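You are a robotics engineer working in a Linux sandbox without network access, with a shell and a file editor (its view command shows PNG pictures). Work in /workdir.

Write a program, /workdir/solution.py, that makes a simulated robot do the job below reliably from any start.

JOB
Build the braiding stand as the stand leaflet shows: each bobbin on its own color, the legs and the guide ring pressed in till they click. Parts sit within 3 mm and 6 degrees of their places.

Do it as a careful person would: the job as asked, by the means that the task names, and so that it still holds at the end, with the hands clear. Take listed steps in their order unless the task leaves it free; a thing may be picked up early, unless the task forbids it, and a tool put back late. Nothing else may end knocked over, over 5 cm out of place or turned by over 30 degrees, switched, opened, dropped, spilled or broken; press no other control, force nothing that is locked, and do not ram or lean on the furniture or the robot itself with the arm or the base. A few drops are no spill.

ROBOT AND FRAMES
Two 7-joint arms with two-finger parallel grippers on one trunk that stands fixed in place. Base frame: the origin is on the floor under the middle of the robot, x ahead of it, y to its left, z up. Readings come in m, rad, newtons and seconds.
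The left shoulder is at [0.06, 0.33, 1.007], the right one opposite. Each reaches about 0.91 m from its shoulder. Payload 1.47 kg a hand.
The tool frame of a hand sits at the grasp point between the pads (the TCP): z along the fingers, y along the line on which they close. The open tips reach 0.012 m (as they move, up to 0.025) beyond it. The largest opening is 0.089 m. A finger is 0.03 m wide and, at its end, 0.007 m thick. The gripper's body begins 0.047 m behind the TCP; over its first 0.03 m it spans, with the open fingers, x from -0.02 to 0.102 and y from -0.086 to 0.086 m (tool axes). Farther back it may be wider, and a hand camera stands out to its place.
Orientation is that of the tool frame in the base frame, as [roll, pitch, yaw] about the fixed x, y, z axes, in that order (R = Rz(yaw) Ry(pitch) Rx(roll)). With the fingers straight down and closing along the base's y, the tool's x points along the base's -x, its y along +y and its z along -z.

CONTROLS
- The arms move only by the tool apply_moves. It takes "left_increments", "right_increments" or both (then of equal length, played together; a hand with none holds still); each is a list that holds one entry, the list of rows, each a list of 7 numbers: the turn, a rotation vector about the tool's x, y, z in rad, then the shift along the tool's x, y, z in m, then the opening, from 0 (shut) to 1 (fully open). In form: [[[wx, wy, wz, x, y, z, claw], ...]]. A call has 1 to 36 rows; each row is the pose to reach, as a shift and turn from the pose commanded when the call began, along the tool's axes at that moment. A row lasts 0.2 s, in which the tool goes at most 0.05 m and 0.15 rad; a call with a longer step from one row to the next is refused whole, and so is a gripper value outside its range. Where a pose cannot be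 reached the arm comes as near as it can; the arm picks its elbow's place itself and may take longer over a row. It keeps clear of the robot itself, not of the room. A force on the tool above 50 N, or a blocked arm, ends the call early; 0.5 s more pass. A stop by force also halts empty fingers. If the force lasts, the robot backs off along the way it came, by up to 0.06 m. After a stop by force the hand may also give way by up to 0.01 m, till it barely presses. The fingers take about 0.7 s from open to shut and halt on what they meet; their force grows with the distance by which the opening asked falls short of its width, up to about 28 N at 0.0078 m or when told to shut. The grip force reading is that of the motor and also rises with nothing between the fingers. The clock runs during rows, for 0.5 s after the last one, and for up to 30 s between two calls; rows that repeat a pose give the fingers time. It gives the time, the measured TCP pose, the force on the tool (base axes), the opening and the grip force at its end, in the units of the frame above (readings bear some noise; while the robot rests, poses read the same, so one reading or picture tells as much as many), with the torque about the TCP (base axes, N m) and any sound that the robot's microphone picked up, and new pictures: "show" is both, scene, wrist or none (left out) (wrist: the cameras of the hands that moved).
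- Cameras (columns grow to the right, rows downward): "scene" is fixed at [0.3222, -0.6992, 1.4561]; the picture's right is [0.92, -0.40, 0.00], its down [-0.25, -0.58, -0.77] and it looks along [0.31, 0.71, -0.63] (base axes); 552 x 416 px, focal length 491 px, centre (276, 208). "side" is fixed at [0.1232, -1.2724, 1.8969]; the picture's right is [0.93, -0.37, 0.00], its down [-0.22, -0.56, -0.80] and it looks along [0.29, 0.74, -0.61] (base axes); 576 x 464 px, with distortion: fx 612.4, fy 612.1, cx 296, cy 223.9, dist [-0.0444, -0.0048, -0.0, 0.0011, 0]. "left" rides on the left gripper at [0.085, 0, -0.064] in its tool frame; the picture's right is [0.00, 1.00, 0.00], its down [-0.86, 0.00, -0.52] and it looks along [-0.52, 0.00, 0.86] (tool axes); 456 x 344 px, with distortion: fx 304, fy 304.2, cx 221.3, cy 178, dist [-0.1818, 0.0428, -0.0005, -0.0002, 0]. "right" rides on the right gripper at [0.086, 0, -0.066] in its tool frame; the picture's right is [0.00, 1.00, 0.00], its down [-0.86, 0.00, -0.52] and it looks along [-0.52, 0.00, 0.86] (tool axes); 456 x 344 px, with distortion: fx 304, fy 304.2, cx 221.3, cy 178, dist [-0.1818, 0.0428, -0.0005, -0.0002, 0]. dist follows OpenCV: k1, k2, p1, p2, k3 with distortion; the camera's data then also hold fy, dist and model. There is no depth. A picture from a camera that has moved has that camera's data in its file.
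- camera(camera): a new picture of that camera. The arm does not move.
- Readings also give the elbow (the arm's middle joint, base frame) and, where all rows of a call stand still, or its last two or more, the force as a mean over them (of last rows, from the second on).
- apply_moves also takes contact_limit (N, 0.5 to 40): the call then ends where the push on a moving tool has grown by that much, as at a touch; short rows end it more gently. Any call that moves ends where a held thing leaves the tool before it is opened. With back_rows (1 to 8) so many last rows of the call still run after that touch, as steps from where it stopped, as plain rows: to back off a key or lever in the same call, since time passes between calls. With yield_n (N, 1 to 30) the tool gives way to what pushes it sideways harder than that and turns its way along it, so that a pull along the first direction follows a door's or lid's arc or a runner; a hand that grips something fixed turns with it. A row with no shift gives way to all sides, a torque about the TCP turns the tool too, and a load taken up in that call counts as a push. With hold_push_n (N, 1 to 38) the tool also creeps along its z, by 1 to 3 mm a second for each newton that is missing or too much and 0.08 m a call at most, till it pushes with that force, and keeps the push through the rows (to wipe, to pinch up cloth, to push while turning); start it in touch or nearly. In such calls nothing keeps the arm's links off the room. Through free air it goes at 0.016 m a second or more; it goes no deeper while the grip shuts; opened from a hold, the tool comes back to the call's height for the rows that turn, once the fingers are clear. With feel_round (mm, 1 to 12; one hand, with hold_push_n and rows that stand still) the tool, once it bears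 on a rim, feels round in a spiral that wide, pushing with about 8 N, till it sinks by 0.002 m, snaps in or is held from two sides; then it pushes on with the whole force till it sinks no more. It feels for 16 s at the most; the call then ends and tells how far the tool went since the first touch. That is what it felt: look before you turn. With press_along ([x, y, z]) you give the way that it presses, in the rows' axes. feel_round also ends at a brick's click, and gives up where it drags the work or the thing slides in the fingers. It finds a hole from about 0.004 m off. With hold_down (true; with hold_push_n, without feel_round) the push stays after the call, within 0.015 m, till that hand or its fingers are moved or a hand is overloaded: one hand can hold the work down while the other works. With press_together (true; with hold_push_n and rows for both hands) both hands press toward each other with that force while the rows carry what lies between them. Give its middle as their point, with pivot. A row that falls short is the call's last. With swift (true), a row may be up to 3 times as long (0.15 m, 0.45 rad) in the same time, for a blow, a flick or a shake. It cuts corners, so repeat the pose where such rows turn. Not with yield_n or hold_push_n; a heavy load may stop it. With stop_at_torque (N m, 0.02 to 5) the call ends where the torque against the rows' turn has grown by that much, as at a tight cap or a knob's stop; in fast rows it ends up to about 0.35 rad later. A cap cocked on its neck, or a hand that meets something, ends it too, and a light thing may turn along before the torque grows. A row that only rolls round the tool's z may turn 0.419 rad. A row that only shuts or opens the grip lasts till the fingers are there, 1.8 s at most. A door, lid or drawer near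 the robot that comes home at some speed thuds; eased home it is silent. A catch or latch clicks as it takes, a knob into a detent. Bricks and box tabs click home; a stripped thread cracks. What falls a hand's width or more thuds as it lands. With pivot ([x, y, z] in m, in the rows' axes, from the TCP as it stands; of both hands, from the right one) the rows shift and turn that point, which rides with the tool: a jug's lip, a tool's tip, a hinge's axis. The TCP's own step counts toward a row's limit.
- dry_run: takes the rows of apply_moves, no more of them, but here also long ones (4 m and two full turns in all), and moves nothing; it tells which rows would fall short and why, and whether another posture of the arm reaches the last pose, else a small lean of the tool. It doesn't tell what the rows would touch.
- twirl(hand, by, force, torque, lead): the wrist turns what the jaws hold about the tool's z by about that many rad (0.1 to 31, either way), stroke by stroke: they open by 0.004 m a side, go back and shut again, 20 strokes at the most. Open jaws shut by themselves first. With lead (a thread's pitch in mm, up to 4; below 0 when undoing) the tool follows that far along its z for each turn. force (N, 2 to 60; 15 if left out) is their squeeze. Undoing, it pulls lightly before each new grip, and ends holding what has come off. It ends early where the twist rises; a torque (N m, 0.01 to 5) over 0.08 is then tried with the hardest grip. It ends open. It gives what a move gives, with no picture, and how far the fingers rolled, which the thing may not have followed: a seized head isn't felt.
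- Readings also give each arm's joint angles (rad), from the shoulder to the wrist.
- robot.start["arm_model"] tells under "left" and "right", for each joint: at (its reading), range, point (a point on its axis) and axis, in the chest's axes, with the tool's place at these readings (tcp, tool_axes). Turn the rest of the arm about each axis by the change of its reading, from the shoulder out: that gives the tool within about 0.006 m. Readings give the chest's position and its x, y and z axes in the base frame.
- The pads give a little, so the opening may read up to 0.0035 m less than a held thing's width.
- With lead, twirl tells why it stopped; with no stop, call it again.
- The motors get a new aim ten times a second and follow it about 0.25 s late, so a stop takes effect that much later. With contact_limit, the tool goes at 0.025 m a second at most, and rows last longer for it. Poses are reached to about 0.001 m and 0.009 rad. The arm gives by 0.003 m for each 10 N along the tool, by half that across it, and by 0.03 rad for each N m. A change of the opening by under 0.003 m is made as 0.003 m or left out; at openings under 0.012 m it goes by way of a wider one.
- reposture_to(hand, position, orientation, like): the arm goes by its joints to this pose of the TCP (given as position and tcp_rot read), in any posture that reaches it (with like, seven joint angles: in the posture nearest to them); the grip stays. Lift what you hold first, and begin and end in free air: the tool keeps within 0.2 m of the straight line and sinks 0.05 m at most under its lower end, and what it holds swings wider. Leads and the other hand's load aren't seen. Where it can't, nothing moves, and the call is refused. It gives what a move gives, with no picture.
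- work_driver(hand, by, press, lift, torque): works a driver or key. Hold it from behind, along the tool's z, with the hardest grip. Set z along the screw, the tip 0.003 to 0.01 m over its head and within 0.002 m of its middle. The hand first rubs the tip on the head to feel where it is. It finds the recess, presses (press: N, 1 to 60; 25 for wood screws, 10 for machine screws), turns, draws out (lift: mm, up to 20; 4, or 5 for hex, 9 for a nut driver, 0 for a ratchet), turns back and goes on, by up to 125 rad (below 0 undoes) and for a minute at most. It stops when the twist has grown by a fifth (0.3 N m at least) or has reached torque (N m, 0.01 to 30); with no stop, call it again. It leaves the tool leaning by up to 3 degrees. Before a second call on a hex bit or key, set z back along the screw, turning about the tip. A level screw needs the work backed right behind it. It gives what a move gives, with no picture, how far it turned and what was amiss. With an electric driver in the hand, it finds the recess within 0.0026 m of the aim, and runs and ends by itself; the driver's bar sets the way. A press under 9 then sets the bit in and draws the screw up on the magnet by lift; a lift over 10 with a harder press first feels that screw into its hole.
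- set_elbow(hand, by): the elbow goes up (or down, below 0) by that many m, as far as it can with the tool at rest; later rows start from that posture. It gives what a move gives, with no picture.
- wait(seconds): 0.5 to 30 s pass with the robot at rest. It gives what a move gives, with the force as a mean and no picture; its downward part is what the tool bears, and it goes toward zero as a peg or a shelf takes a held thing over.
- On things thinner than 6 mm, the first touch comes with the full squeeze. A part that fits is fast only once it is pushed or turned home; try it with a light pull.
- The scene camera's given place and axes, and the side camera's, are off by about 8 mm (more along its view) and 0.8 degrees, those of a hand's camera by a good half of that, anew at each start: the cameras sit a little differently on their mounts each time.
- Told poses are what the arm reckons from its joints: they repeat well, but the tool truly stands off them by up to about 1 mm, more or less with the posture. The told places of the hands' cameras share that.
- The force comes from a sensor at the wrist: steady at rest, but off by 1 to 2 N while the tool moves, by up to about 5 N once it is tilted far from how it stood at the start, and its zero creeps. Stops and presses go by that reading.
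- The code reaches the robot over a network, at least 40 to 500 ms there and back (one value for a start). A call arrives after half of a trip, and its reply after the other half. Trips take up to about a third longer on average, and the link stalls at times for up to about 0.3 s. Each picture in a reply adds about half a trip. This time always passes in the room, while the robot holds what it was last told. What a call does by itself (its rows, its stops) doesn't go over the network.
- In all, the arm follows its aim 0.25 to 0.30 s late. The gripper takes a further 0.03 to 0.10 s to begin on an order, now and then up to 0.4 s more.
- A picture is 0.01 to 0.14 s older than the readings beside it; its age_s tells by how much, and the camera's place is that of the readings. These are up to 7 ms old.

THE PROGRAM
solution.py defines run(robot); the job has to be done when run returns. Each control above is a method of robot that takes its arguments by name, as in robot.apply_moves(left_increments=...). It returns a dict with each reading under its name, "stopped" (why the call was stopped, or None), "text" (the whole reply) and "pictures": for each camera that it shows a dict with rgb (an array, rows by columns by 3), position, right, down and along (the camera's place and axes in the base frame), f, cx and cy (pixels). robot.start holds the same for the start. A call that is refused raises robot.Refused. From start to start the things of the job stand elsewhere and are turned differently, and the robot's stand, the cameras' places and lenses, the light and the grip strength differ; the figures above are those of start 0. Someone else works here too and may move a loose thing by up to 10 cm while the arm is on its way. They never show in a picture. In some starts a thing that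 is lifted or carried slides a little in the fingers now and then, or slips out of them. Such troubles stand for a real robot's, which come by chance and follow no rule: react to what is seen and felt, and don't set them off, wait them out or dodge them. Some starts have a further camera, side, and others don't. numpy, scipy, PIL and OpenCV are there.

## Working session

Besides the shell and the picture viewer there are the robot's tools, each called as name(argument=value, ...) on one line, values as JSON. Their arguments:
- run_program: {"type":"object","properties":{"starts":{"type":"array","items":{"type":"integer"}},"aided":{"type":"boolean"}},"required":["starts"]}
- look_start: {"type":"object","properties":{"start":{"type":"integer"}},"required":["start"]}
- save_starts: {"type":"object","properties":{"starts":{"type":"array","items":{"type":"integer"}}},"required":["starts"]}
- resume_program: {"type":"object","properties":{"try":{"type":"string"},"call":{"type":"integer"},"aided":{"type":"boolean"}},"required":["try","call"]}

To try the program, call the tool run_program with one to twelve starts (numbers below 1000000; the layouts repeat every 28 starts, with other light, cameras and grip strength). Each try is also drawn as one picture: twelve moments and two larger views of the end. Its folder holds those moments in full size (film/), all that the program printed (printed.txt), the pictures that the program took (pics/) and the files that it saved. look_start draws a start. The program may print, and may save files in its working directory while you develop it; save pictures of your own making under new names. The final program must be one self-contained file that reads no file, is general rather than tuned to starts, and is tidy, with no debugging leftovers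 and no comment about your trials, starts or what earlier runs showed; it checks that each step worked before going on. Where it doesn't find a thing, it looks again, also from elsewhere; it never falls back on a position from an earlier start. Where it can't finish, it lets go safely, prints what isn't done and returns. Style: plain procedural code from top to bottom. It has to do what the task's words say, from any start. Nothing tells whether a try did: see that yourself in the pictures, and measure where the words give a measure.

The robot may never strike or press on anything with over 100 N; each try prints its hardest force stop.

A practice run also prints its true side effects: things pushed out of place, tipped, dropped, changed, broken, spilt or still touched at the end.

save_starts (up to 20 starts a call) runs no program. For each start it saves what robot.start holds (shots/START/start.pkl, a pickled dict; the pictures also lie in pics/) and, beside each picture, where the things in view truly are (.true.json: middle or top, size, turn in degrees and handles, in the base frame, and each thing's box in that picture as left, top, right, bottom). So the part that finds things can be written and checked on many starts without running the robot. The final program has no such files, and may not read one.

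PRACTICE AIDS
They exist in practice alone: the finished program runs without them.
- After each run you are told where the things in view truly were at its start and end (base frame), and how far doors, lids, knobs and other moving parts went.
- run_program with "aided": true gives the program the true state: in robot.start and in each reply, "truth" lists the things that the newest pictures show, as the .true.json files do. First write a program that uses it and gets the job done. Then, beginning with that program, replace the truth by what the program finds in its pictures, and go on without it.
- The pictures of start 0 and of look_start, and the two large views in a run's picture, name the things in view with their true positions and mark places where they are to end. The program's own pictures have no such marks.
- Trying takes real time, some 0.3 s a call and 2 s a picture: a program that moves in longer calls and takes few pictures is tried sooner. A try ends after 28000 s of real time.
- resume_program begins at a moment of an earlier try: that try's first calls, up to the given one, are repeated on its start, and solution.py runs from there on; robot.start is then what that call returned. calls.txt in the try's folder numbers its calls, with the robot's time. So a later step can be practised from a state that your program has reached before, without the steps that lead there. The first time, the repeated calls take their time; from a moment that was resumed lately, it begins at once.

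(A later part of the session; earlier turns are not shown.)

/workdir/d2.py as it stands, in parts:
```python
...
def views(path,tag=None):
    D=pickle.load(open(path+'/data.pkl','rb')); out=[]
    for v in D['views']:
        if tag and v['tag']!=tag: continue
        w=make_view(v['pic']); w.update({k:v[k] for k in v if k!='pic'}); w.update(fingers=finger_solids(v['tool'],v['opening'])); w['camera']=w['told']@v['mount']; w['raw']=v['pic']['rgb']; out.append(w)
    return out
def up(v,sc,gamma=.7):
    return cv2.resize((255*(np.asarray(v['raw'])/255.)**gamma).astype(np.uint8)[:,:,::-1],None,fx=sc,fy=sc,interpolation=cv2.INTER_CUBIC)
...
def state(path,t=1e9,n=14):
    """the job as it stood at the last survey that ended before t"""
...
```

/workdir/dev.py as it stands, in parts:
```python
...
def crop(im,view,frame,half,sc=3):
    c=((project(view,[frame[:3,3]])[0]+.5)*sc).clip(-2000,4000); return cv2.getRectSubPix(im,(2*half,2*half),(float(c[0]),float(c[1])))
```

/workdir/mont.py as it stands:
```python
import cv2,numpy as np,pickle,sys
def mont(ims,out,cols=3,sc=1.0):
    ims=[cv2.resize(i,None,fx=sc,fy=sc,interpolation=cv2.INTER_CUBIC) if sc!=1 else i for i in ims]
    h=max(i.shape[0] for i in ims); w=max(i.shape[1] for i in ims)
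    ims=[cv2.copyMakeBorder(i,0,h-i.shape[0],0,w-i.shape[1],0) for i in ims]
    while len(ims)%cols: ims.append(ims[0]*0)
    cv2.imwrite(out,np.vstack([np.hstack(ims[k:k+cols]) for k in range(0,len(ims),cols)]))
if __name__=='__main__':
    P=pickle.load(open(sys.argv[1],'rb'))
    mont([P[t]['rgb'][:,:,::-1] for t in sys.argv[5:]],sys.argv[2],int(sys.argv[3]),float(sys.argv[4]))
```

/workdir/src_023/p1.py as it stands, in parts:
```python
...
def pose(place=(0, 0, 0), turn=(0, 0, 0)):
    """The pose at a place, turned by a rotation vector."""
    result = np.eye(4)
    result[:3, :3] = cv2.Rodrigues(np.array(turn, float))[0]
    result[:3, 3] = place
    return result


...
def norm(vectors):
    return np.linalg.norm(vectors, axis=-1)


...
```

run_program(starts=[310,311,314,316,320,325,329,334], aided=true)

```text
start 310: the program ran to its end; ended at 2563 s after 1384 calls; force stops 0; side effects: none; picture: runs/024_start310/film.png
truly, at the start (base frame, m): large counterweight middle [0.505, -0.199, 0.755], turned 28.0 degrees; small counterweight middle [0.621, -0.463, 0.747], turned 69.0 degrees; wound bobbin middle [0.73, 0.179, 0.766], turned -135.0 degrees; wound bobbin middle [0.635, 0.235, 0.766], turned -158.0 degrees; wound bobbin middle [0.496, -0.074, 0.766], turned 128.0 degrees; wound bobbin middle [0.707, 0.273, 0.755], turned -180.0 degrees; round stand top middle [0.71, -0.31, 0.77], turned -90.0 degrees; stand leg middle [0.56, 0.085, 0.823], turned -90.0 degrees; stand leg middle [0.62, 0.085, 0.823], turned -90.0 degrees; stand leg middle [0.68, 0.085, 0.823], turned -90.0 degrees; stand leg middle [0.74, 0.085, 0.823], turned -90.0 degrees; guide ring middle [0.487, -0.36, 0.758], turned 90.0 degrees; stand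 parts board middle [0.65, -0.085, 0.753], turned -90.0 degrees; stand base middle [0.69, -0.085, 0.776], turned -90.0 degrees
truly, at the end (base frame, m): large counterweight middle [0.69, -0.085, 0.778], turned 6.0 degrees; small counterweight middle [0.691, -0.085, 0.792], turned 88.0 degrees; wound bobbin middle [0.691, -0.152, 0.789], turned -127.0 degrees; wound bobbin middle [0.757, -0.085, 0.789], turned 124.0 degrees; wound bobbin middle [0.625, -0.084, 0.789], turned 141.0 degrees; wound bobbin middle [0.451, 0.521, 0.755], turned -73.0 degrees; round stand top middle [0.71, -0.31, 0.77], turned -90.0 degrees; stand leg middle [0.726, -0.121, 0.828], turned -96.0 degrees; stand leg middle [0.726, -0.049, 0.828], turned -147.0 degrees; stand leg middle [0.646, 0.525, 0.748], turned 87.0 degrees; stand leg middle [0.74, 0.084, 0.823], turned -81.0 degrees; guide ring middle [0.487, -0.36, 0.758], turned 90.0 degrees
green bobbin: no free way for the left hand
green bobbin: no free way for the left hand
green bobbin: no free way for the left hand
green bobbin: no free way for the left hand
green bobbin: no free way for the left hand
green bobbin: no free way for the left hand
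green bobbin: no free way for the left hand
not done: green bobbin
leg 3: it is no longer where it was seen
leg 3: it is no longer where it was seen
leg 3: it was not found
leg 3: no grasp was found
leg 3: no grasp was found
leg 3: it was not found
leg 3: no grasp was found
leg 3: no grasp was found
not done: leg 3

start 311: the program ran to its end; ended at 2185 s after 1242 calls; force stops 0; side effects: none; picture: runs/024_start311/film.png
truly, at the start (base frame, m): large counterweight middle [0.576, -0.036, 0.755], turned -94.0 degrees; small counterweight middle [0.652, -0.208, 0.755], turned -174.0 degrees; wound bobbin middle [0.635, 0.304, 0.766], turned 71.0 degrees; wound bobbin middle [0.693, 0.425, 0.755], turned -7.0 degrees; wound bobbin middle [0.563, 0.381, 0.766], turned -32.0 degrees; wound bobbin middle [0.723, 0.294, 0.766], turned -40.0 degrees; round stand top middle [0.76, -0.16, 0.77], turned -90.0 degrees; stand leg middle [0.61, 0.235, 0.823], turned -90.0 degrees; stand leg middle [0.67, 0.235, 0.823], turned -90.0 degrees; stand leg middle [0.73, 0.235, 0.823], turned -90.0 degrees; stand leg middle [0.79, 0.235, 0.823], turned -90.0 degrees; guide ring middle [0.526, -0.278, 0.754], turned 8.0 degrees; stand parts board middle [0.7, 0.065, 0.753], turned -90.0 degrees; stand base middle [0.74, 0.065, 0.776], turned -90.0 degrees
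truly, at the end (base frame, m): large counterweight middle [0.739, 0.066, 0.778], turned -100.0 degrees; small counterweight middle [0.74, 0.065, 0.792], turned 34.0 degrees; wound bobbin middle [0.739, -0.001, 0.789], turned -138.0 degrees; wound bobbin middle [0.806, 0.065, 0.789], turned 127.0 degrees; wound bobbin middle [0.672, 0.065, 0.789], turned 103.0 degrees; wound bobbin middle [0.74, 0.132, 0.789], turned -37.0 degrees; round stand top middle [0.76, -0.16, 0.77], turned -90.0 degrees; stand leg middle [0.775, 0.029, 0.828], turned 19.0 degrees; stand leg middle [0.727, 0.172, 0.756], turned -94.0 degrees; stand leg middle [0.566, 0.36, 0.756], turned 45.0 degrees; stand leg middle [0.565, -0.133, 0.756], turned 90.0 degrees; guide ring middle [0.526, -0.279, 0.754], turned 8.0 degrees
leg 2: no grasp was found
leg 2: no grasp was found
leg 2: no grasp was found
leg 2: no grasp was found
leg 2: no grasp was found
not done: leg 2

start 314: the program ran to its end; ended at 2015 s after 1224 calls; force stops 0; side effects: none; picture: runs/024_start314/film.png
truly, at the start (base frame, m): large counterweight middle [0.393, 0.116, 0.755], turned 3.0 degrees; small counterweight middle [0.38, -0.208, 0.753], turned 130.0 degrees; wound bobbin middle [0.589, 0.306, 0.766], turned -70.0 degrees; wound bobbin middle [0.402, 0.319, 0.766], turned 146.0 degrees; wound bobbin middle [0.703, 0.304, 0.766], turned -20.0 degrees; wound bobbin middle [0.748, 0.378, 0.755], turned -90.0 degrees; round stand top middle [0.61, -0.16, 0.77], turned -90.0 degrees; stand leg middle [0.46, 0.235, 0.823], turned -90.0 degrees; stand leg middle [0.52, 0.235, 0.823], turned -90.0 degrees; stand leg middle [0.58, 0.235, 0.823], turned -90.0 degrees; stand leg middle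 [0.64, 0.235, 0.823], turned -90.0 degrees; guide ring middle [0.473, -0.236, 0.758], turned 169.0 degrees; stand parts board middle [0.55, 0.065, 0.753], turned -90.0 degrees; stand base middle [0.59, 0.065, 0.776], turned -90.0 degrees
truly, at the end (base frame, m): large counterweight middle [0.591, 0.065, 0.778], turned -2.0 degrees; small counterweight middle [0.591, 0.065, 0.792], turned 67.0 degrees; wound bobbin middle [0.591, -0.002, 0.789], turned 149.0 degrees; wound bobbin middle [0.656, 0.065, 0.789], turned 123.0 degrees; wound bobbin middle [0.524, 0.065, 0.789], turned 21.0 degrees; wound bobbin middle [0.591, 0.13, 0.789], turned 42.0 degrees; round stand top middle [0.67, 0.065, 0.812], turned 166.0 degrees; stand leg middle [0.626, 0.029, 0.828], turned -75.0 degrees; stand leg middle [0.626, 0.101, 0.828], turned -172.0 degrees; stand leg middle [0.554, 0.029, 0.828], turned 133.0 degrees; stand leg middle [0.529, 0.126, 0.824], turned 57.0 degrees; guide ring middle [0.473, -0.236, 0.758], turned 169.0 degrees
top: the right arm fell short of a pose
the top could not be put back: no free way for the right hand
a view was left out: the right arm fell short of a pose
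top: no grasp was found
top: no grasp was found
top: no grasp was found
top: no grasp was found
top: no grasp was found
top: no grasp was found
not done: top
not confirmed: no click was heard from the leg 4

start 316: the program ran to its end; ended at 2146 s after 1228 calls; force stops 0; side effects: stand bobbin orange was dropped, not set down; stand bobbin blue was dropped, not set down; stand bobbin yellow was dropped, not set down; picture: runs/024_start316/film.png
truly, at the start (base frame, m): large counterweight middle [0.469, -0.131, 0.751], turned 21.0 degrees; small counterweight middle [0.6, -0.343, 0.755], turned 175.0 degrees; wound bobbin middle [0.766, 0.133, 0.766], turned 153.0 degrees; wound bobbin middle [0.76, 0.213, 0.766], turned 122.0 degrees; wound bobbin middle [0.51, 0.274, 0.755], turned 179.0 degrees; wound bobbin middle [0.668, 0.153, 0.766], turned 18.0 degrees; round stand top middle [0.71, -0.31, 0.77], turned -90.0 degrees; stand leg middle [0.56, 0.085, 0.823], turned -90.0 degrees; stand leg middle [0.62, 0.085, 0.823], turned -90.0 degrees; stand leg middle [0.68, 0.085, 0.823], turned -90.0 degrees; stand leg middle [0.74, 0.085, 0.823], turned -90.0 degrees; guide ring middle [0.48, -0.356, 0.757], turned 170.0 degrees; stand parts board middle [0.65, -0.085, 0.753], turned -90.0 degrees; stand base middle [0.69, -0.085, 0.776], turned -90.0 degrees
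truly, at the end (base frame, m): large counterweight middle [0.69, -0.085, 0.778], turned 54.0 degrees; small counterweight middle [0.69, -0.085, 0.792], turned -173.0 degrees; wound bobbin middle [0.691, -0.15, 0.789], turned -130.0 degrees; wound bobbin middle [0.757, -0.086, 0.789], turned -133.0 degrees; wound bobbin middle [0.624, -0.085, 0.789], turned -79.0 degrees; wound bobbin middle [0.69, -0.02, 0.789], turned 155.0 degrees; round stand top middle [0.71, -0.31, 0.77], turned -90.0 degrees; stand leg middle [0.726, -0.121, 0.828], turned -120.0 degrees; stand leg middle [0.856, -0.01, 0.748], turned 175.0 degrees; stand leg middle [0.68, 0.085, 0.823], turned -90.0 degrees; stand leg middle [0.74, 0.085, 0.823], turned -90.0 degrees; guide ring middle [0.48, -0.356, 0.757], turned 170.0 degrees
leg 2: no grasp was found
leg 2: no grasp was found
leg 2: no grasp was found
leg 2: no grasp was found
leg 2: no grasp was found
leg 2: no grasp was found
leg 2: no grasp was found
not done: leg 2

start 320: the program ran to its end; ended at 1823 s after 1101 calls; force stops 0; side effects: stand bobbin green on the floor; picture: runs/024_start320/film.png
truly, at the start (base frame, m): large counterweight middle [0.475, -0.258, 0.752], turned -101.0 degrees; small counterweight middle [0.63, -0.393, 0.755], turned 112.0 degrees; wound bobbin middle [0.758, 0.187, 0.766], turned -96.0 degrees; wound bobbin middle [0.56, 0.036, 0.766], turned 74.0 degrees; wound bobbin middle [0.639, 0.042, 0.766], turned -83.0 degrees; wound bobbin middle [0.68, 0.193, 0.766], turned 7.0 degrees; round stand top middle [0.71, -0.31, 0.77], turned -90.0 degrees; stand leg middle [0.56, 0.085, 0.823], turned -90.0 degrees; stand leg middle [0.62, 0.085, 0.823], turned -90.0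 degrees; stand leg middle [0.68, 0.085, 0.823], turned -90.0 degrees; stand leg middle [0.74, 0.085, 0.823], turned -90.0 degrees; guide ring middle [0.493, -0.438, 0.75], turned 93.0 degrees; stand parts board middle [0.65, -0.085, 0.753], turned -90.0 degrees; stand base middle [0.69, -0.085, 0.776], turned -90.0 degrees
truly, at the end (base frame, m): large counterweight middle [0.69, -0.086, 0.778], turned 172.0 degrees; small counterweight middle [0.689, -0.087, 0.792], turned -157.0 degrees; wound bobbin middle [0.689, -0.153, 0.789], turned 35.0 degrees; wound bobbin middle [0.756, -0.086, 0.789], turned -66.0 degrees; wound bobbin middle [0.623, -0.086, 0.789], turned -55.0 degrees; wound bobbin middle [-0.144, -0.256, 0.015], turned -52.0 degrees; round stand top middle [0.688, -0.086, 0.893], turned -90.0 degrees; stand leg middle [0.725, -0.122, 0.828], turned -100.0 degrees; stand leg middle [0.725, -0.05, 0.828], turned -87.0 degrees; stand leg middle [0.653, -0.122, 0.828], turned -76.0 degrees; stand leg middle [0.653, -0.05, 0.828], turned -118.0 degrees; guide ring middle [0.688, -0.086, 0.899], turned -159.0 degrees
green bobbin: it was not found
a view was left out: no free way for the left hand
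green bobbin: it was not found
not done: green bobbin

start 325: the program ran to its end; ended at 1743 s after 1055 calls; force stops 0; side effects: stand bobbin orange on the floor; stand bobbin orange was dropped, not set down; stand bobbin green was dropped, not set down; picture: runs/024_start325/film.png
truly, at the start (base frame, m): large counterweight middle [0.522, -0.014, 0.755], turned -12.0 degrees; small counterweight middle [0.562, -0.191, 0.755], turned 28.0 degrees; wound bobbin middle [0.523, 0.062, 0.766], turned 41.0 degrees; wound bobbin middle [0.502, 0.259, 0.766], turned -34.0 degrees; wound bobbin middle [0.753, 0.356, 0.761], turned -148.0 degrees; wound bobbin middle [0.718, 0.24, 0.766], turned -80.0 degrees; round stand top middle [0.71, -0.21, 0.77], turned -90.0 degrees; stand leg middle [0.56, 0.185, 0.823], turned -90.0 degrees; stand leg middle [0.62, 0.185, 0.823], turned -90.0 degrees; stand leg middle [0.68, 0.185, 0.823], turned -90.0 degrees; stand leg middle [0.74, 0.185, 0.823], turned -90.0 degrees; guide ring middle [0.478, -0.284, 0.757], turned 30.0 degrees; stand parts board middle [0.65, 0.015, 0.753], turned -90.0 degrees; stand base middle [0.69, 0.015, 0.776], turned -90.0 degrees
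truly, at the end (base frame, m): large counterweight middle [0.689, 0.014, 0.778], turned -42.0 degrees; small counterweight middle [0.689, 0.015, 0.792], turned 108.0 degrees; wound bobbin middle [0.689, -0.052, 0.789], turned 61.0 degrees; wound bobbin middle [0.178, 0.234, 0.015], turned -124.0 degrees; wound bobbin middle [0.623, 0.015, 0.789], turned 130.0 degrees; wound bobbin middle [0.689, 0.081, 0.789], turned 77.0 degrees; round stand top middle [0.689, 0.014, 0.893], turned 0.0 degrees; stand leg middle [0.725, -0.022, 0.828], turned -151.0 degrees; stand leg middle [0.725, 0.05, 0.828], turned -127.0 degrees; stand leg middle [0.653, -0.022, 0.828], turned -156.0 degrees; stand leg middle [0.653, 0.05, 0.828], turned -102.0 degrees; guide ring middle [0.689, 0.014, 0.899], turned 164.0 degrees
red bobbin: it was not found
red bobbin: it was not found
not done: red bobbin

start 329: the program ran to its end; ended at 1776 s after 1010 calls; force stops 0; side effects: none; picture: runs/024_start329/film.png
truly, at the start (base frame, m): large counterweight middle [0.6, -0.127, 0.755], turned -16.0 degrees; small counterweight middle [0.662, -0.302, 0.755], turned -92.0 degrees; wound bobbin middle [0.521, 0.37, 0.755], turned 4.0 degrees; wound bobbin middle [0.491, 0.093, 0.766], turned 28.0 degrees; wound bobbin middle [0.784, 0.371, 0.755], turned 176.0 degrees; wound bobbin middle [0.699, 0.331, 0.766], turned -117.0 degrees; round stand top middle [0.71, -0.21, 0.77], turned -90.0 degrees; stand leg middle [0.56, 0.185, 0.823], turned -90.0 degrees; stand leg middle [0.62, 0.185, 0.823], turned -90.0 degrees; stand leg middle [0.68, 0.185, 0.823], turned -90.0 degrees; stand leg middle [0.74, 0.185, 0.823], turned -90.0 degrees; guide ring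 middle [0.591, -0.369, 0.75], turned -137.0 degrees; stand parts board middle [0.65, 0.015, 0.753], turned -90.0 degrees
truly, at the end (base frame, m): large counterweight middle [0.691, 0.015, 0.778], turned -7.0 degrees; small counterweight middle [0.69, 0.015, 0.792], turned -113.0 degrees; wound bobbin middle [0.691, -0.051, 0.789], turned -40.0 degrees; wound bobbin middle [0.756, 0.015, 0.789], turned 50.0 degrees; wound bobbin middle [0.624, 0.014, 0.789], turned -132.0 degrees; wound bobbin middle [0.691, 0.08, 0.789], turned -148.0 degrees; round stand top middle [0.689, 0.015, 0.893], turned 0.0 degrees; stand leg middle [0.726, -0.021, 0.828], turned -65.0 degrees; stand leg middle [0.726, 0.051, 0.828], turned 44.0 degrees; stand leg middle [0.654, -0.021, 0.828], turned -84.0 degrees; stand leg middle [0.654, 0.051, 0.828], turned -77.0 degrees; guide ring middle [0.689, 0.015, 0.899], turned -161.0 degrees
blue bobbin: it is no longer where it was seen

start 334: the program ran to its end; ended at 1681 s after 1001 calls; force stops 0; side effects: none; picture: runs/024_start334/film.png
truly, at the start (base frame, m): large counterweight middle [0.579, -0.146, 0.755], turned -57.0 degrees; small counterweight middle [0.516, -0.325, 0.747], turned -171.0 degrees; wound bobbin middle [0.45, 0.373, 0.755], turned -5.0 degrees; wound bobbin middle [0.56, 0.337, 0.766], turned 171.0 degrees; wound bobbin middle [0.451, 0.196, 0.766], turned 64.0 degrees; wound bobbin middle [0.748, 0.18, 0.766], turned -103.0 degrees; round stand top middle [0.66, -0.21, 0.77], turned -90.0 degrees; stand leg middle [0.51, 0.185, 0.823], turned -90.0 degrees; stand leg middle [0.57, 0.185, 0.823], turned -90.0 degrees; stand leg middle [0.63, 0.185, 0.823], turned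 -90.0 degrees; stand leg middle [0.69, 0.185, 0.823], turned -90.0 degrees; guide ring middle [0.423, -0.245, 0.755], turned 141.0 degrees; stand parts board middle [0.6, 0.015, 0.753], turned -90.0 degrees; stand base middle [0.64, 0.015, 0.776], turned -90.0 degrees
truly, at the end (base frame, m): large counterweight middle [0.64, 0.015, 0.778], turned 13.0 degrees; small counterweight middle [0.64, 0.014, 0.792], turned 33.0 degrees; wound bobbin middle [0.64, -0.051, 0.789], turned 131.0 degrees; wound bobbin middle [0.706, 0.015, 0.789], turned -160.0 degrees; wound bobbin middle [0.573, 0.015, 0.789], turned 13.0 degrees; wound bobbin middle [0.64, 0.081, 0.789], turned 15.0 degrees; round stand top middle [0.64, 0.015, 0.893], turned 0.0 degrees; stand leg middle [0.676, -0.021, 0.828], turned -98.0 degrees; stand leg middle [0.676, 0.051, 0.828], turned -95.0 degrees; stand leg middle [0.604, -0.021, 0.828], turned 107.0 degrees; stand leg middle [0.604, 0.051, 0.828], turned -158.0 degrees; guide ring middle [0.64, 0.015, 0.899], turned 125.0 degrees
leg 4: it was not found
```

```bash
cd /workdir; python t20.py runs/024_* | sed -E 's/(!no grasp was found@[0-9]+ [^ ]+ ){2,}/!nograsp* /; s/\[.w([0-9]+) to ([0-9]+).\]/w\1>\2/g' | cut -c1-330
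```

```text
== 024_start310
red bobbin: L (1.19 30>30) DROP@207 z0.97 [0.573,0.155,0.763]/90 L (1.95 40>50) 
green bobbin: L (2.70 29>60) DROP@382 z0.95 [0.45,0.52,0.754]/90 L-relay (8.54 55>0 w36>90) !no free way for the le@506 [0.45,0.521,0.755]/89 L-relay (10.31 50>5 w36>90) !no free way for the le@642 [0.45,0.521,0.755]/90 L-relay (9.68 40>0 w36>90) !no free way for the le@781 [0.45,0.521,0.755]/90 L-relay (11.48 40>5 w36>90) !no f
yellow bobbin: R (0.34 0>0) DROP@1442 z0.81 [0.494,-0.074,0.766]/0 R (0.34 0>0) 
leg 3: R !it is no longer where @1738 [0.864,-0.095,0.848]/146 R-relay !it is no longer where @1870 gone !it was not found@1941 [0.646,0.525,0.746]/92 !nograsp* !it was not found@2282 [0.645,0.525,0.747]/90 !no grasp was found@2421 [0.646,0.525,0.745]/86 !no grasp was found@2525
== 024_start311
small weight: R (2.20 20>20) DROP@180 z0.87 [0.748,0.019,0.783]/90 L-relay (6.03 14>54 w28>26) [0.558,-0.003,0.754]/0 L (1.53 10>10) 
red bobbin: L (3.26 30>60) DROP@463 z0.80 [0.697,0.447,0.756]/90 L-relay (4.83 30>46 w30>14) [0.564,-0.007,0.765]/0 L (0.95 20>20) 
green bobbin: L (0.79 20>20) DROP@768 z0.97 [0.77,0.084,0.784]/89 L-relay (7.57 35>0 w36>90) [0.567,-0.006,0.763]/90 L (2.06 40>50) 
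yellow bobbin: L (0.39 0>0) DROP@1062 z0.97 [0.8,0.286,0.764]/91 L (2.64 32>60) 
leg 1: L (0.79 20>20) DROP@1268 z0.97 [0.727,0.087,0.803]/67 R (1.76 43>40) 
leg 2: L (0.62 20>20) DROP@1441 z0.91 [0.727,0.172,0.754]/91 L-relay (5.96 40>50 w16>90) [0.728,0.172,0.755]/90 L-relay (5.90 40>50 w16>90) [0.728,0.172,0.754]/90 !nograsp* !no grasp was found@2153
== 024_start314
large weight: L (1.11 0>0) DROP@115 z0.81 [0.391,0.116,0.754]/0 L (1.05 0>0) 
leg 2: L (0.33 0>0) DROP@518 z0.91 [0.501,0.308,0.765]/99 L (2.92 39>60) miss 
leg 3: L (0.33 0>0) DROP@693 z0.97 [0.54,0.035,0.777]/90 R (3.47 40>50) 
leg 4: L (0.33 0>0) DROP@846 z0.91 [0.65,0.242,0.823]/169 L-relay (5.82 39>40 w16>90) [0.43,0.047,0.754]/91 L-relay (4.98 2>0 w16>90) [0.615,0.362,0.753]/91 L (2.41 31>60) miss 
top: R (0.51 0>0) DROP@1341 z0.95 [0.599,-0.021,0.811]/55 R (1.79 55>0) !the right arm fell sho@1463 !no free way for the ri@1463 !the right arm fell sho@1476 [0.669,0.063,0.813]/60 !nograsp* !no grasp was found@1976
== 024_start316
large weight: R (1.44 3>10) DROP@128 z0.87 [0.655,-0.084,0.779]/0 R (1.20 0>0) 
red bobbin: L (1.12 30>30) DROP@330 z0.95 [0.783,0.17,0.764]/89 L-relay (5.28 15>62 w30>29) [0.508,-0.005,0.766]/0 R (0.62 10>10) 
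green bobbin: L (0.82 20>20) DROP@633 z0.82 [0.67,0.152,0.766]/0 L (0.82 20>20) 
yellow bobbin: L (2.35 30>60) DROP@793 z0.95 [0.771,0.22,0.765]/89 L (1.88 40>50) 
blue bobbin: L (1.18 20>20) DROP@949 z0.96 [0.786,0.15,0.765]/89 L-relay (5.06 15>62 w30>29) [0.509,-0.004,0.766]/0 R (0.37 0>0) 
leg 1: R (0.42 10>10) DROP@1231 z0.97 [0.636,0.014,0.779]/84 L-relay (4.94 8>0 w16>90) [0.628,0.209,0.756]/90 L (2.16 30>60) 
leg 2: R (0.58 10>10) DROP@1502 z0.97 [0.857,-0.01,0.748]/90 !nograsp* !no grasp was found@2112
== 024_start320
large weight: R (1.65 3>20) DROP@117 z0.80 [0.475,-0.258,0.753]/13 R (1.66 4>20) 
green bobbin: L (0.46 10>10) DROP@353 z0.96 gone !it was not found@410 !no free way for the le@493 gone !it was not found@530 gone 
yellow bobbin: R (0.84 20>20) DROP@679 z0.87 [0.624,-0.086,0.788]/1 
blue bobbin: L (1.09 20>20) DROP@792 z0.96 [0.753,0.048,0.763]/0 R (1.89 20>20) 
leg 1: R (0.42 10>10) DROP@932 z0.91 [0.561,0.085,0.823]/0 R (0.42 10>10) 
leg 2: R (0.54 10>10) DROP@1108 z0.97 [0.75,0.028,0.776]/86 L-relay (5.24 30>0 w16>90) [0.612,0.211,0.753]/90 L (2.11 30>60) 
leg 4: L (0.56 10>10) DROP@1479 z0.97 [0.665,-0.032,0.841]/1 R (0.40 11>10) 
ring: R (2.16 10>10) DROP@1662 z0.97 [0.684,-0.105,0.91]/1 R (2.06 11>10)
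== 024_start325
small weight: R (1.57 10>10) DROP@167 z0.88 [0.584,-0.168,0.756]/0 R (1.53 10>10) 
red bobbin: L (0.81 20>20) DROP@340 z0.97 gone !it was not found@402 gone !it was not found@541 gone 
green bobbin: L (0.73 20>20) DROP@700 z0.97 [0.518,0.097,0.761]/89 L (2.91 32>60) 
leg 1: L (0.65 20>20) DROP@943 z0.91 [0.56,0.184,0.822]/0 L (0.65 20>20) 
leg 2: L (0.54 10>10) DROP@1118 z0.91 [0.621,0.185,0.822]/0 L (0.54 10>10) miss 
leg 3: L (0.47 15>10) DROP@1316 z0.91 [0.67,0.195,0.821]/12 L (0.48 15>10) 
ring: R (2.94 2>20) DROP@1597 z0.98 [0.675,-0.032,0.91]/1 R (2.36 10>10)
== 024_start329
large weight: R (1.39 10>10) DROP@117 z0.87 [0.65,-0.044,0.779]/0 R (1.42 10>10) 
red bobbin: L (0.76 20>20) DROP@319 z0.88 [0.601,0.045,0.787]/0 L (0.68 20>20) 
blue bobbin: L !it is no longer where @547 [0.581,0.433,0.752]/92 L (2.34 42>50) DROP@664 z0.97 [0.837,0.457,0.755]/0 L (0.90 20>20) 
leg 2: L (0.52 10>10) DROP@859 z0.97 [0.741,0.154,0.753]/91 L-relay (6.31 50>40 w16>90) [0.742,0.154,0.754]/91 L-relay (5.95 10>10 w16>90) [0.661,0.312,0.753]/90 L-relay (4.87 1>0 w16>90) [0.512,-0.001,0.754]/90 R (3.96 30>60) 
leg 3: L (0.40 10>10) DROP@1445 z0.91 [0.688,0.177,0.821]/11 L (0.42 4>10) 
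== 024_start334
large weight: R (1.13 0>0) DROP@114 z0.80 [0.579,-0.146,0.758]/0 R (1.14 0>0) 
leg 1: L (0.46 10>10) DROP@466 z0.91 [0.51,0.185,0.822]/0 L (0.45 10>10) 
leg 3: L (0.36 0>0) DROP@662 z0.97 [0.592,-0.004,0.776]/92 L-relay (4.81 3>0 w16>90) [0.675,0.322,0.754]/90 L (2.39 31>60) 
leg 4: L (0.37 0>0) DROP@969 z0.97 gone !it was not found@1033 [0.572,-0.008,0.788]/105 R (2.39 46>60) 
top: R (0.56 0>0) DROP@1268 z0.81 [0.66,-0.21,0.773]/0 R (0.53 0>0) 
ring: R (2.62 7>10) DROP@1403 z1.02 [0.625,-0.142,0.77]/158 R-relay (10.91 40>54 w54>66) [0.439,-0.003,0.761]/0 L (2.02 0>0)
```

```bash
cd /workdir && awk '$1>1130 && $1<1335' runs/024_start314/log.txt | grep -v -E "align|plan|reposture" | cut -c1-175 | awk '!/feel_to/ || NR%1==0' | head -60
```

```text
1171.8 STOCK 9s [0.5898 0.0636 0.7731] [0.5898 0.0647 0.7709] {'top': ([0.61, -0.16, 0.77], 0.2), 'leg 4': ([0.615, 0.362, 0.753], 91.3), 'ring': ([0.473, -0.236, 0.758], 0.1)
1171.8 CHOOSE leg 4 left seat 0.4s
1193.3   judge look_again leg 4 0.68 [0.  0.1 0.8]
1193.3   look [0.6146 0.3609 0.7556] 90.7 truth stand leg err [-0.4  9.9 -0.4] tilt 90 0.3s
1199.5     feel_to l [0.6154 0.4116 0.776 ] lag [0.7 0.4 0.2] F [-0.8 -0.2 -1.1] op 0.0296    
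1200.5     set_fingers l [0.6154 0.4118 0.7762] lag [0.5 0.5 0.3] F [-0.8 -0.2 -0.8] op 0.0156    
1212.0   in hand 0.54 [-0.9  0.4 -0.2 -5.8 -2. ] alt 0.59 [ 0.5  0.5  8.8 -5.5 79.1]  truth stand leg err [-0.7 -0.5 11.5] tilt 179
1216.2     feel_to l [0.5421 0.1197 0.8907] lag [ 0.3 -0.1 18.1] F [ 0.9 -0.7 -2.1] op 0.0156  touch  
1218.5     feel_to l [0.5414 0.1202 0.8905] lag [ 0.1 -0.1 17.9] F [ 0.7 -1.1 -1. ] op 0.0156  touch  
1220.7     feel_to l [0.5421 0.1179 0.8905] lag [ 0.2 -0.9 17.9] F [ 1.3 -0.9 -1.2] op 0.0156  touch  
1223.0     feel_to l [0.5426 0.1214 0.8904] lag [ 0.1  0.7 17.8] F [ 0.6 -1.3 -1.5] op 0.0156  touch  
1225.3     feel_to l [0.5402 0.1193 0.8904] lag [-0.2 -0.2 17.8] F [ 1.1 -1.  -2. ] op 0.0156  touch  
1227.6     feel_to l [0.5432 0.1182 0.8905] lag [ 0.1 -0.7 17.9] F [ 0.3 -0.2 -1. ] op 0.0156  touch  
1227.6   lowered False [ 1.2 -1.6 10.9]
1228.7   in hand 0.61 [-0.4  0.3 -0.5 -4.8  5.8] alt 0.69 [ 0.5  0.3  8.7 -5.3 61.7] TAKEN truth stand leg err [ 2.  -4.6  5.1] tilt 179
1233.5     feel_to l [0.5385 0.1275 0.8892] lag [ 0.1  0.8 12.5] F [ 0.5 -0.9 -1. ] op 0.0156  touch  
1234.6     bear_down l [0.5392 0.127  0.8891] lag [ 0.6 -0.5  3.4] F [-0.7 -0.6  3.7] op 0.0156    
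1235.6     bear_down l [0.5392 0.1267 0.8888] lag [ 1.3 -1.2  6.6] F [-0.8 -1.3  9.1] op 0.0156    
1236.6     bear_down l [0.5393 0.1271 0.8886] lag [ 2.1 -1.3  9.2] F [-0.5 -1.3 13.2] op 0.0156    
1237.7     bear_down l [0.5378 0.1277 0.8891] lag [-0.7  0.2  0.5] F [ 0.9 -0.9 -0.9] op 0.0156    
1237.7   lowered True [-0.4  1.1  5.4]
1239.7   judge in_seat leg 4 0.76 [-0.6  0.4 -0.5]
1248.5     feel_to l [0.553  0.1016 0.9167] lag [-0.1  0.1 -0.7] F [-0.3 -0.2 -0.6] op 0.0208    
1249.5     set_fingers l [0.5532 0.1015 0.9169] lag [ 0.1 -0.  -0.3] F [-0.4 -0.1 -0.3] op 0.01    
1250.7     feel_to l [0.553  0.1014 0.9168] lag [-0.2 -0.1 11.9] F [-0.5 -0.3 -0.6] op 0.01  touch  
1251.8     bear_down l [0.5536 0.1009 0.9168] lag [ 0.7 -0.5  3.5] F [-1.2 -0.1  3.7] op 0.01    
1252.8     bear_down l [0.5539 0.1008 0.9168] lag [ 1.6 -1.   7. ] F [-1.4 -0.4  8.6] op 0.01    
1253.8     bear_down l [0.554  0.1007 0.9167] lag [ 2.7 -1.4 10.4] F [-1.1  0.  12.4] op 0.01    
1254.9     bear_down l [0.5542 0.1006 0.9163] lag [ 3.8 -2.1 13.5] F [-1.1  0.  16.9] op 0.01    
1255.9     bear_down l [0.5527 0.1017 0.9125] lag [ 3.4 -1.6 13.2] F [-1.3  0.2 16.2] op 0.01    
1256.9     bear_down l [0.5534 0.1011 0.9107] lag [ 4.2 -2.1 14.9] F [-1.1  0.9 18.8] op 0.01    
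1257.9     bear_down l [0.5533 0.1013 0.9107] lag [ 4.6 -2.4 18.4] F [-1.5  0.5 22.6] op 0.01    
1259.0     bear_down l [0.5544 0.1012 0.9108] lag [ 6.3 -2.8 22. ] F [-1.9  0.1 27.2] op 0.01    
1260.0     bear_down l [0.5535 0.101  0.9107] lag [ 6.9 -3.2 25.4] F [-1.7  0.6 31.8] op 0.01    
1261.0     bear_down l [0.5536 0.1008 0.9107] lag [ 7.7 -4.  28.9] F [-2.6  1.4 37.6] op 0.01    
1262.0     bear_down l [0.5538 0.1009 0.9107] lag [ 9.  -4.8 31.7] F [-2.4  0.5 39.3] op 0.01    
1263.1     bear_down l [0.5531 0.1015 0.9105] lag [ 9.5 -4.7 33.7] F [-1.9  0.9 41.9] op 0.01    
1264.7     bear_down l [0.553  0.1016 0.9107] lag [0.  0.2 0.2] F [-0.7 -0.1 -0.5] op 0.01    
1271.6     feel_to l [0.5528 0.1014 0.9167] lag [-0.3 -0.1 -0.7] F [-0.4 -0.6 -0.9] op 0.0208    
1272.6     set_fingers l [0.5528 0.1014 0.9168] lag [-0.3 -0.1 -0.4] F [-0.4 -0.5 -0.7] op 0.01    
1273.8     feel_to l [0.5526 0.101  0.9168] lag [-0.2 -0.4 12. ] F [-0.7 -0.3 -1. ] op 0.01  touch  
1274.9     bear_down l [0.5535 0.1007 0.917 ] lag [ 1.  -0.4  3.7] F [-1.2 -0.1  3.5] op 0.01    
1275.9     bear_down l [0.5541 0.1008 0.917 ] lag [ 2.5 -0.7  7.2] F [-1.1 -0.2  8.5] op 0.01    
1276.9     bear_down l [0.5541 0.1008 0.9169] lag [ 3.7 -0.9 10.6] F [-1.  -0.2 12.1] op 0.01    
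1278.0     bear_down l [0.5541 0.1008 0.9165] lag [ 5.  -1.2 13.7] F [-1.3  0.3 17.1] op 0.01    
1279.0     bear_down l [0.553  0.1016 0.9127] lag [ 5.2 -0.8 13.4] F [ 0.4  0.3 16.6] op 0.01    
1280.1     bear_down l [0.553  0.1015 0.9106] lag [ 5.2 -0.7 14.8] F [-0.2  1.5 18.7] op 0.01    
1281.1     bear_down l [0.5533 0.1013 0.9106] lag [ 5.7 -1.2 18.3] F [-1.3  0.9 22.6] op 0.01    
1282.1     bear_down l [0.5536 0.101  0.9109] lag [ 6.8 -1.8 22.1] F [-1.6  1.3 28.3] op 0.01    
1283.1     bear_down l [0.5537 0.1007 0.9108] lag [ 8.  -2.6 25.5] F [-1.3  1.3 31.7] op 0.01    
1284.2     bear_down l [0.5539 0.1008 0.9107] lag [ 9.2 -3.3 28.9] F [-1.9  1.6 36.5] op 0.01    
1285.2     bear_down l [0.5536 0.1013 0.9107] lag [10.3 -3.6 31.9] F [-1.3  1.1 40.2] op 0.01    
1286.2     bear_down l [0.5532 0.1015 0.9106] lag [10.8 -3.7 33.6] F [-1.   1.6 41.5] op 0.01    
1287.9     bear_down l [0.5533 0.1017 0.9104] lag [ 0.7  0.7 -0.2] F [-0.6  0.  -0.3] op 0.01    
1294.8     feel_to l [0.5526 0.1017 0.9168] lag [-0.5  0.2 -0.6] F [-0.2 -0.5 -0.7] op 0.0208    
1295.8     set_fingers l [0.5526 0.1017 0.9169] lag [-0.4  0.2 -0.4] F [-0.3 -0.5 -0.8] op 0.01    
1297.0     feel_to l [0.5534 0.1012 0.917 ] lag [ 0.8 -0.5 12.1] F [-0.3 -0.2 -0.7] op 0.01  touch  
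1298.0     bear_down l [0.5538 0.1008 0.917 ] lag [ 0.4 -0.5  3.5] F [-0.9  0.3  4.8] op 0.01    
1299.0     bear_down l [0.554  0.1012 0.917 ] lag [ 1.1 -0.6  7. ] F [-0.9 -0.4  8.4] op 0.01    
1300.0     bear_down l [0.5546 0.1008 0.9169] lag [ 2.3 -1.  10.4] F [-0.8  0.1 13.3] op 0.01    
```

```bash
cd /workdir && awk '$1>1725 && $1<1880' runs/024_start310/log.txt | grep -v -E "align|plan|reposture" | cut -c1-260 | head -20; cat > t12.py <<'EOF'
from dev import *
from d2 import *
V=views('runs/024_start310')
A=[v for v in V if v['tag']=='look_again' and v['time']>1700][:1]
for v in V:
    if 1600<v['time']<1850 and v['truth']:
        L=[t['centre'] for t in v['truth'] if t['name']=='stand leg' and abs(t['centre'][2]-.828)>.002 and t['centre'][0]<.73]
        print(round(v['time']),L,end='; ')
W=sorted([v for v in V if 2000<v['time']<2200 and v['hand']=='left'],key=lambda v:norm(v['camera'][:3,3]-(.6,.5,.75)))[:2]
cv2.imwrite('v/a.png',np.hstack([up(v,1) for v in A+W]))
EOF
python t12.py | cut -c1-900
```

```text
1725.9     bear_down r [ 0.7225 -0.0506  0.9119] lag [-0.5 -0.  -0.1] F [ 0.1  0.5 -0.2] op 0.008    
1728.3 CHOOSE leg 3 right seat 3.1s
1738.3   judge look_again leg 3 0.11 [ 1.2 -0.6  0. ]
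1738.3 SETBACK it is no longer where it was seen
1816.7   tumbled leg 3 [('0.50', [0.864, -0.095, 0.848], 145.7)] 27s
1816.7 STOCK 44s [ 0.6883 -0.0852  0.7714] [ 0.6899 -0.0851  0.7703] {'leg 4': ([0.739, 0.084, 0.823], 0.3), 'top': ([0.708, -0.31, 0.771], 0.2), 'ring': ([0.486, -0.36, 0.759], 0.1), 'green bobbin': ([0.45, 0.521, 0.755], 89.3), 'leg 3': ([0.864, -0.095, 0.84
1816.7 CHOOSE leg 3 right ('relay', 'leg 3', array([0.7337, 0.2097, 0.7565])) 32.5s
1870.2   judge look_again leg 3 0.06 [ 0.4 -0.5 -0.3]
1870.2 SETBACK it is no longer where it was seen
1603 [[0.56, 0.085, 0.823], [0.62, 0.085, 0.823], [0.646, 0.525, 0.748]]; 1612 [[0.56, 0.085, 0.823], [0.62, 0.085, 0.823], [0.646, 0.525, 0.748]]; 1629 [[0.56, 0.085, 0.823], [0.62, 0.085, 0.823], [0.646, 0.525, 0.748]]; 1645 [[0.726, -0.12, 0.853], [0.62, 0.085, 0.823], [0.646, 0.525, 0.748]]; 1660 [[0.62, 0.085, 0.823], [0.646, 0.525, 0.748]]; 1668 [[0.62, 0.085, 0.823], [0.646, 0.525, 0.748]]; 1684 [[0.726, -0.049, 0.854], [0.646, 0.525, 0.748]]; 1705 [[0.646, 0.525, 0.748]]; 1738 [[0.646, 0.525, 0.748]]; 1750 [[0.646, 0.525, 0.748]]; 1754 [[0.646, 0.525, 0.748]]; 1760 [[0.646, 0.525, 0.748]]; 1765 [[0.646, 0.525, 0.748]]; 1769 [[0.646, 0.525, 0.748]]; 1774 [[0.646, 0.525, 0.748]]; 1777 [[0.646, 0.525, 0.748]]; 1790 [[0.646, 0.525, 0.748]]; 1794 [[0.646, 0.525, 0.748]]; 1799 [[0.646, 0.525, 0.748]]; 1803 [[0.646, 0.525, 0.748]]; 1808 [[0.646, 0.525, 0.748]]; 1813 [[0.646, 0.525, 0.74
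```

View /workdir/v/a.png

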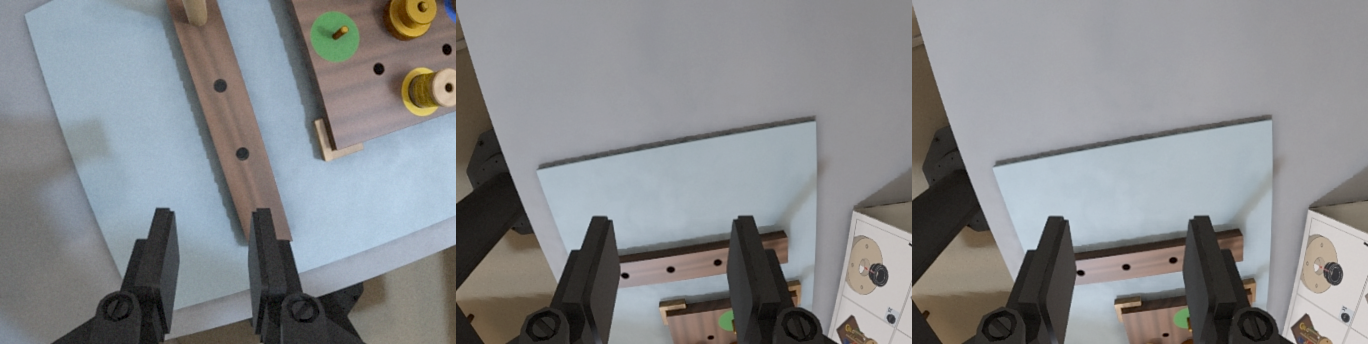

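```bash
cd /workdir && cat > t12.py <<'EOF'
from dev import *
from d2 import *
V=views('runs/024_start310'); last=None
for v in V:
    L=sorted(t['centre'] for t in v['truth'] or [] if t['name']=='stand leg' and (t['centre'][2]<.82 or .65<t['centre'][0]<.7))
    if L and L!=last: print(round(v['time']),v['tag'],L); last=L
EOF
python t12.py | head; grep -E "DROPPED|SETBACK|STOCK" runs/024_start310/log.txt | cut -c1-60 | head -12; grep -E "STOCK" runs/024_start310/log.txt | sed -n 2,4p | grep -o "'leg 3[^)]*)"
```

```text
10 survey [[0.68, 0.085, 0.823]]
214 survey [[0.651, 0.095, 0.824]]
1560 look_in_hand [[0.646, 0.525, 0.748]]
  69.7 STOCK 43s [ 0.6884 -0.0852  0.7717] [ 0.69   -0.0851 
 207.0 DROPPED red bobbin swing [0.718  0.0748 0.9729]
 207.0 SETBACK dropped on purpose
 278.3 STOCK 41s [ 0.6885 -0.0854  0.7719] [ 0.6899 -0.0852 
 382.6 DROPPED green bobbin swing [0.6931 0.1014 0.9575]
 382.6 SETBACK dropped on purpose
 449.6 STOCK 40s [ 0.6883 -0.0852  0.7713] [ 0.6898 -0.0852 
 506.1 SETBACK no free way for the left hand
 583.6 STOCK 26s [ 0.6884 -0.0853  0.7713] [ 0.69   -0.0851 
 642.4 SETBACK no free way for the left hand
 718.6 STOCK 27s [ 0.6886 -0.0854  0.7719] [ 0.69   -0.0852 
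 781.7 SETBACK no free way for the left hand
'leg 3': ([0.65, 0.095, 0.823], 27.4)
'leg 3': ([0.647, 0.098, 0.822], 31.4)
'leg 3': ([0.648, 0.098, 0.822], 31.5)
```

```bash
cd /workdir && head -3 runs/024_start310/calls.txt | cut -c1-200; awk '$1>449 && $1<510' runs/024_start310/log.txt | grep -v -E "align" | cut -c1-200 | tail -9; awk '$1>1341 && $1<1480' runs/024_start314/log.txt | grep -v -E "align" | cut -c1-220 | tail -22; cat > t12.py <<'EOF'
from dev import *
from d2 import *
ims=[]
for r,t,c in [('024_start314',1430,(0.599,-0.021,0.811)),('024_start314',1600,(0.669,0.063,0.813))]:
    job=state('runs/'+r,t)
    V=sorted(job['views'],key=lambda v:norm(v['camera'][:3,3]-c))[:4]
    ims.append(np.hstack([crop(up(v,1),v,pose(c),150,1) for v in V]))
cv2.imwrite('v/a.png',np.vstack(ims))
EOF
python t12.py
```

```text
1 4.1 s reposture_to
2 7.5 s reposture_to
3 9.4 s reposture_to
 488.0   plan left 8.66 pick tilt 55 [ 1.   1.2 -2.7] place tilt 0 [ 0.   0.8 -0.6] grasp [-0.   0.  28.3] w36 to 90 0.7s
 495.4   search 0.59 (array([ 1.2, -0.2,  0.2]), 87.8)
 495.4   judge look_again green bobbin 0.71 [-0.   0.1 -0.5]
 495.4   look [0.4488 0.5199 0.7552] 91.0 truth wound bobbin err [-0.2 -0.1  0.2] tilt 89 1.1s
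 495.4   plan left 8.54 pick tilt 55 [ 1.   1.2 -2.7] place tilt 0 [ 0.   0.8 -0.6] grasp [ 0.   0.  28.3] w36 to 90 0.7s
 503.2     feel_to l [0.4548 0.4985 0.7713] lag [-0.6  0.8 -0.1] F [ 0.9 -0.9  0.3] op 0.0498    
 505.1     set_fingers l [0.4551 0.4983 0.7715] lag [-0.2  0.4  0.1] F [ 0.7 -0.9  0.2] op 0.0361    
 506.1 SETBACK no free way for the left hand
 509.8     feel_to l [0.455  0.4992 0.7713] lag [-0.2  0.9  3.8] F [ 0.2 -0.9  0.4] op 0.0361  touch  
1401.4   plan right 1.88 pick tilt 55 [1.4 0.9 0.8] place tilt 0 [-0.   1.2 -1.1] grasp [ 0.  43.3 17.5]  0.2s
1401.4 CHOOSE top right seat 0.2s
1436.0   plan right 1.88 pick tilt 55 [1.4 0.9 0.8] place tilt 0 [ 0.   1.2 -1.1] grasp [ 0.  43.3 17.5]  0.2s
1441.7   judge look_again top 0.75 [-0.2 -0.8 -0.1]
1441.7   look [ 0.5989 -0.0194  0.8081] 54.8 truth round stand top err [-1.1 -0.4 -0.9] tilt 55 3.8s
1441.7   plan right 1.79 pick tilt 55 [1.4 0.9 0.8] place tilt 0 [ 0.   1.2 -1. ] grasp [ 0.  43.3 17.5]  0.2s
1451.2     feel_to r [ 0.6397 -0.0361  0.8224] lag [-0.3  0.8  0.7] F [-0.3  0.2  0.1] op 0.0676    
1452.8     set_fingers r [ 0.6396 -0.0362  0.8219] lag [-0.3  0.5  0. ] F [-0.1  0.3  0.4] op 0.0532    
1455.7   reposture right False [ 0.68  0.56  0.    1.12  0.    1.47 -0.98] [-0.5  -0.2   0.07  0.56  1.08 -0.46  2.25] [ 92.6 -96.6  -0.2] 
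1460.9     move r [0.5916 0.0136 1.0244] lag [ 44.7 -46.7   0.1] F [-0.1 -0.3 -1. ] op 0.0532    [1.768, 1.124, -1.765, 1.855, 1.532, 1.166, 3.058]
1461.7     move r [0.5916 0.0136 1.0244] lag [ 44.7 -46.7   0.1] F [-0.1 -0.3 -0.9] op 0.0532    [1.768, 1.124, -1.765, 1.855, 1.532, 1.166, 3.058]
1462.5     move r [0.5916 0.0136 1.0243] lag [ 44.7 -46.7   0. ] F [-0.2 -0.3 -0.9] op 0.0532    [1.768, 1.124, -1.765, 1.855, 1.532, 1.166, 3.058]
1463.4     move r [0.5916 0.0136 1.0244] lag [ 44.7 -46.7   0.1] F [-0.1 -0.3 -1. ] op 0.0532    [1.768, 1.124, -1.765, 1.855, 1.532, 1.166, 3.058]
1463.4 SETBACK the right arm fell short of a pose
1463.4 SETBACK no free way for the right hand
1469.0     feel_to r [0.5921 0.0147 0.94  ] lag [ 0.5  1.1 34. ] F [ 0.9  1.2 -0.5] op 0.0532  touch  
1473.3     move r [ 0.5624 -0.0065  1.0732] lag [  0.1  -0.6 -46.6] F [-0.1  0.   0.3] op 0.0676    [1.792, 1.244, -1.988, 1.906, 1.573, 1.4, 3.063]
1474.2     move r [ 0.5624 -0.0067  1.0765] lag [  0.1  -0.8 -43.3] F [0.1 0.2 0.1] op 0.0676    [1.772, 1.272, -2.012, 1.899, 1.597, 1.442, 3.056]
1475.0     move r [ 0.5622 -0.0061  1.079 ] lag [ -0.1  -0.2 -40.8] F [-0.1  0.  -0.2] op 0.0676    [1.772, 1.269, -2.014, 1.894, 1.593, 1.445, 3.06]
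1475.8     move r [ 0.5614 -0.0063  1.0887] lag [ -0.9  -0.4 -31.1] F [-0.4 -0.5  0.7] op 0.0676    [1.803, 1.182, -1.986, 1.874, 1.515, 1.381, 3.063]
1476.7     move r [ 0.5613 -0.0068  1.0976] lag [ -1.   -0.9 -22.2] F [ 0.1  0.1 -0.1] op 0.0676    [1.747, 1.265, -2.053, 1.862, 1.593, 1.492, 3.06]
1476.7 SETBACK the right arm fell short of a poseTraceback (most recent call last):
  File "/workdir/t12.py", line 5, in <module>
    job=state('runs/'+r,t)
  File "/workdir/d2.py", line 27, in state
    job['board'][h]=dict(colour=board_colour(W,W[-1]['stand']),height=job['stand'][2,3]+BOARD_Z)
                                               ~^^^^
IndexError: list index out of range
```

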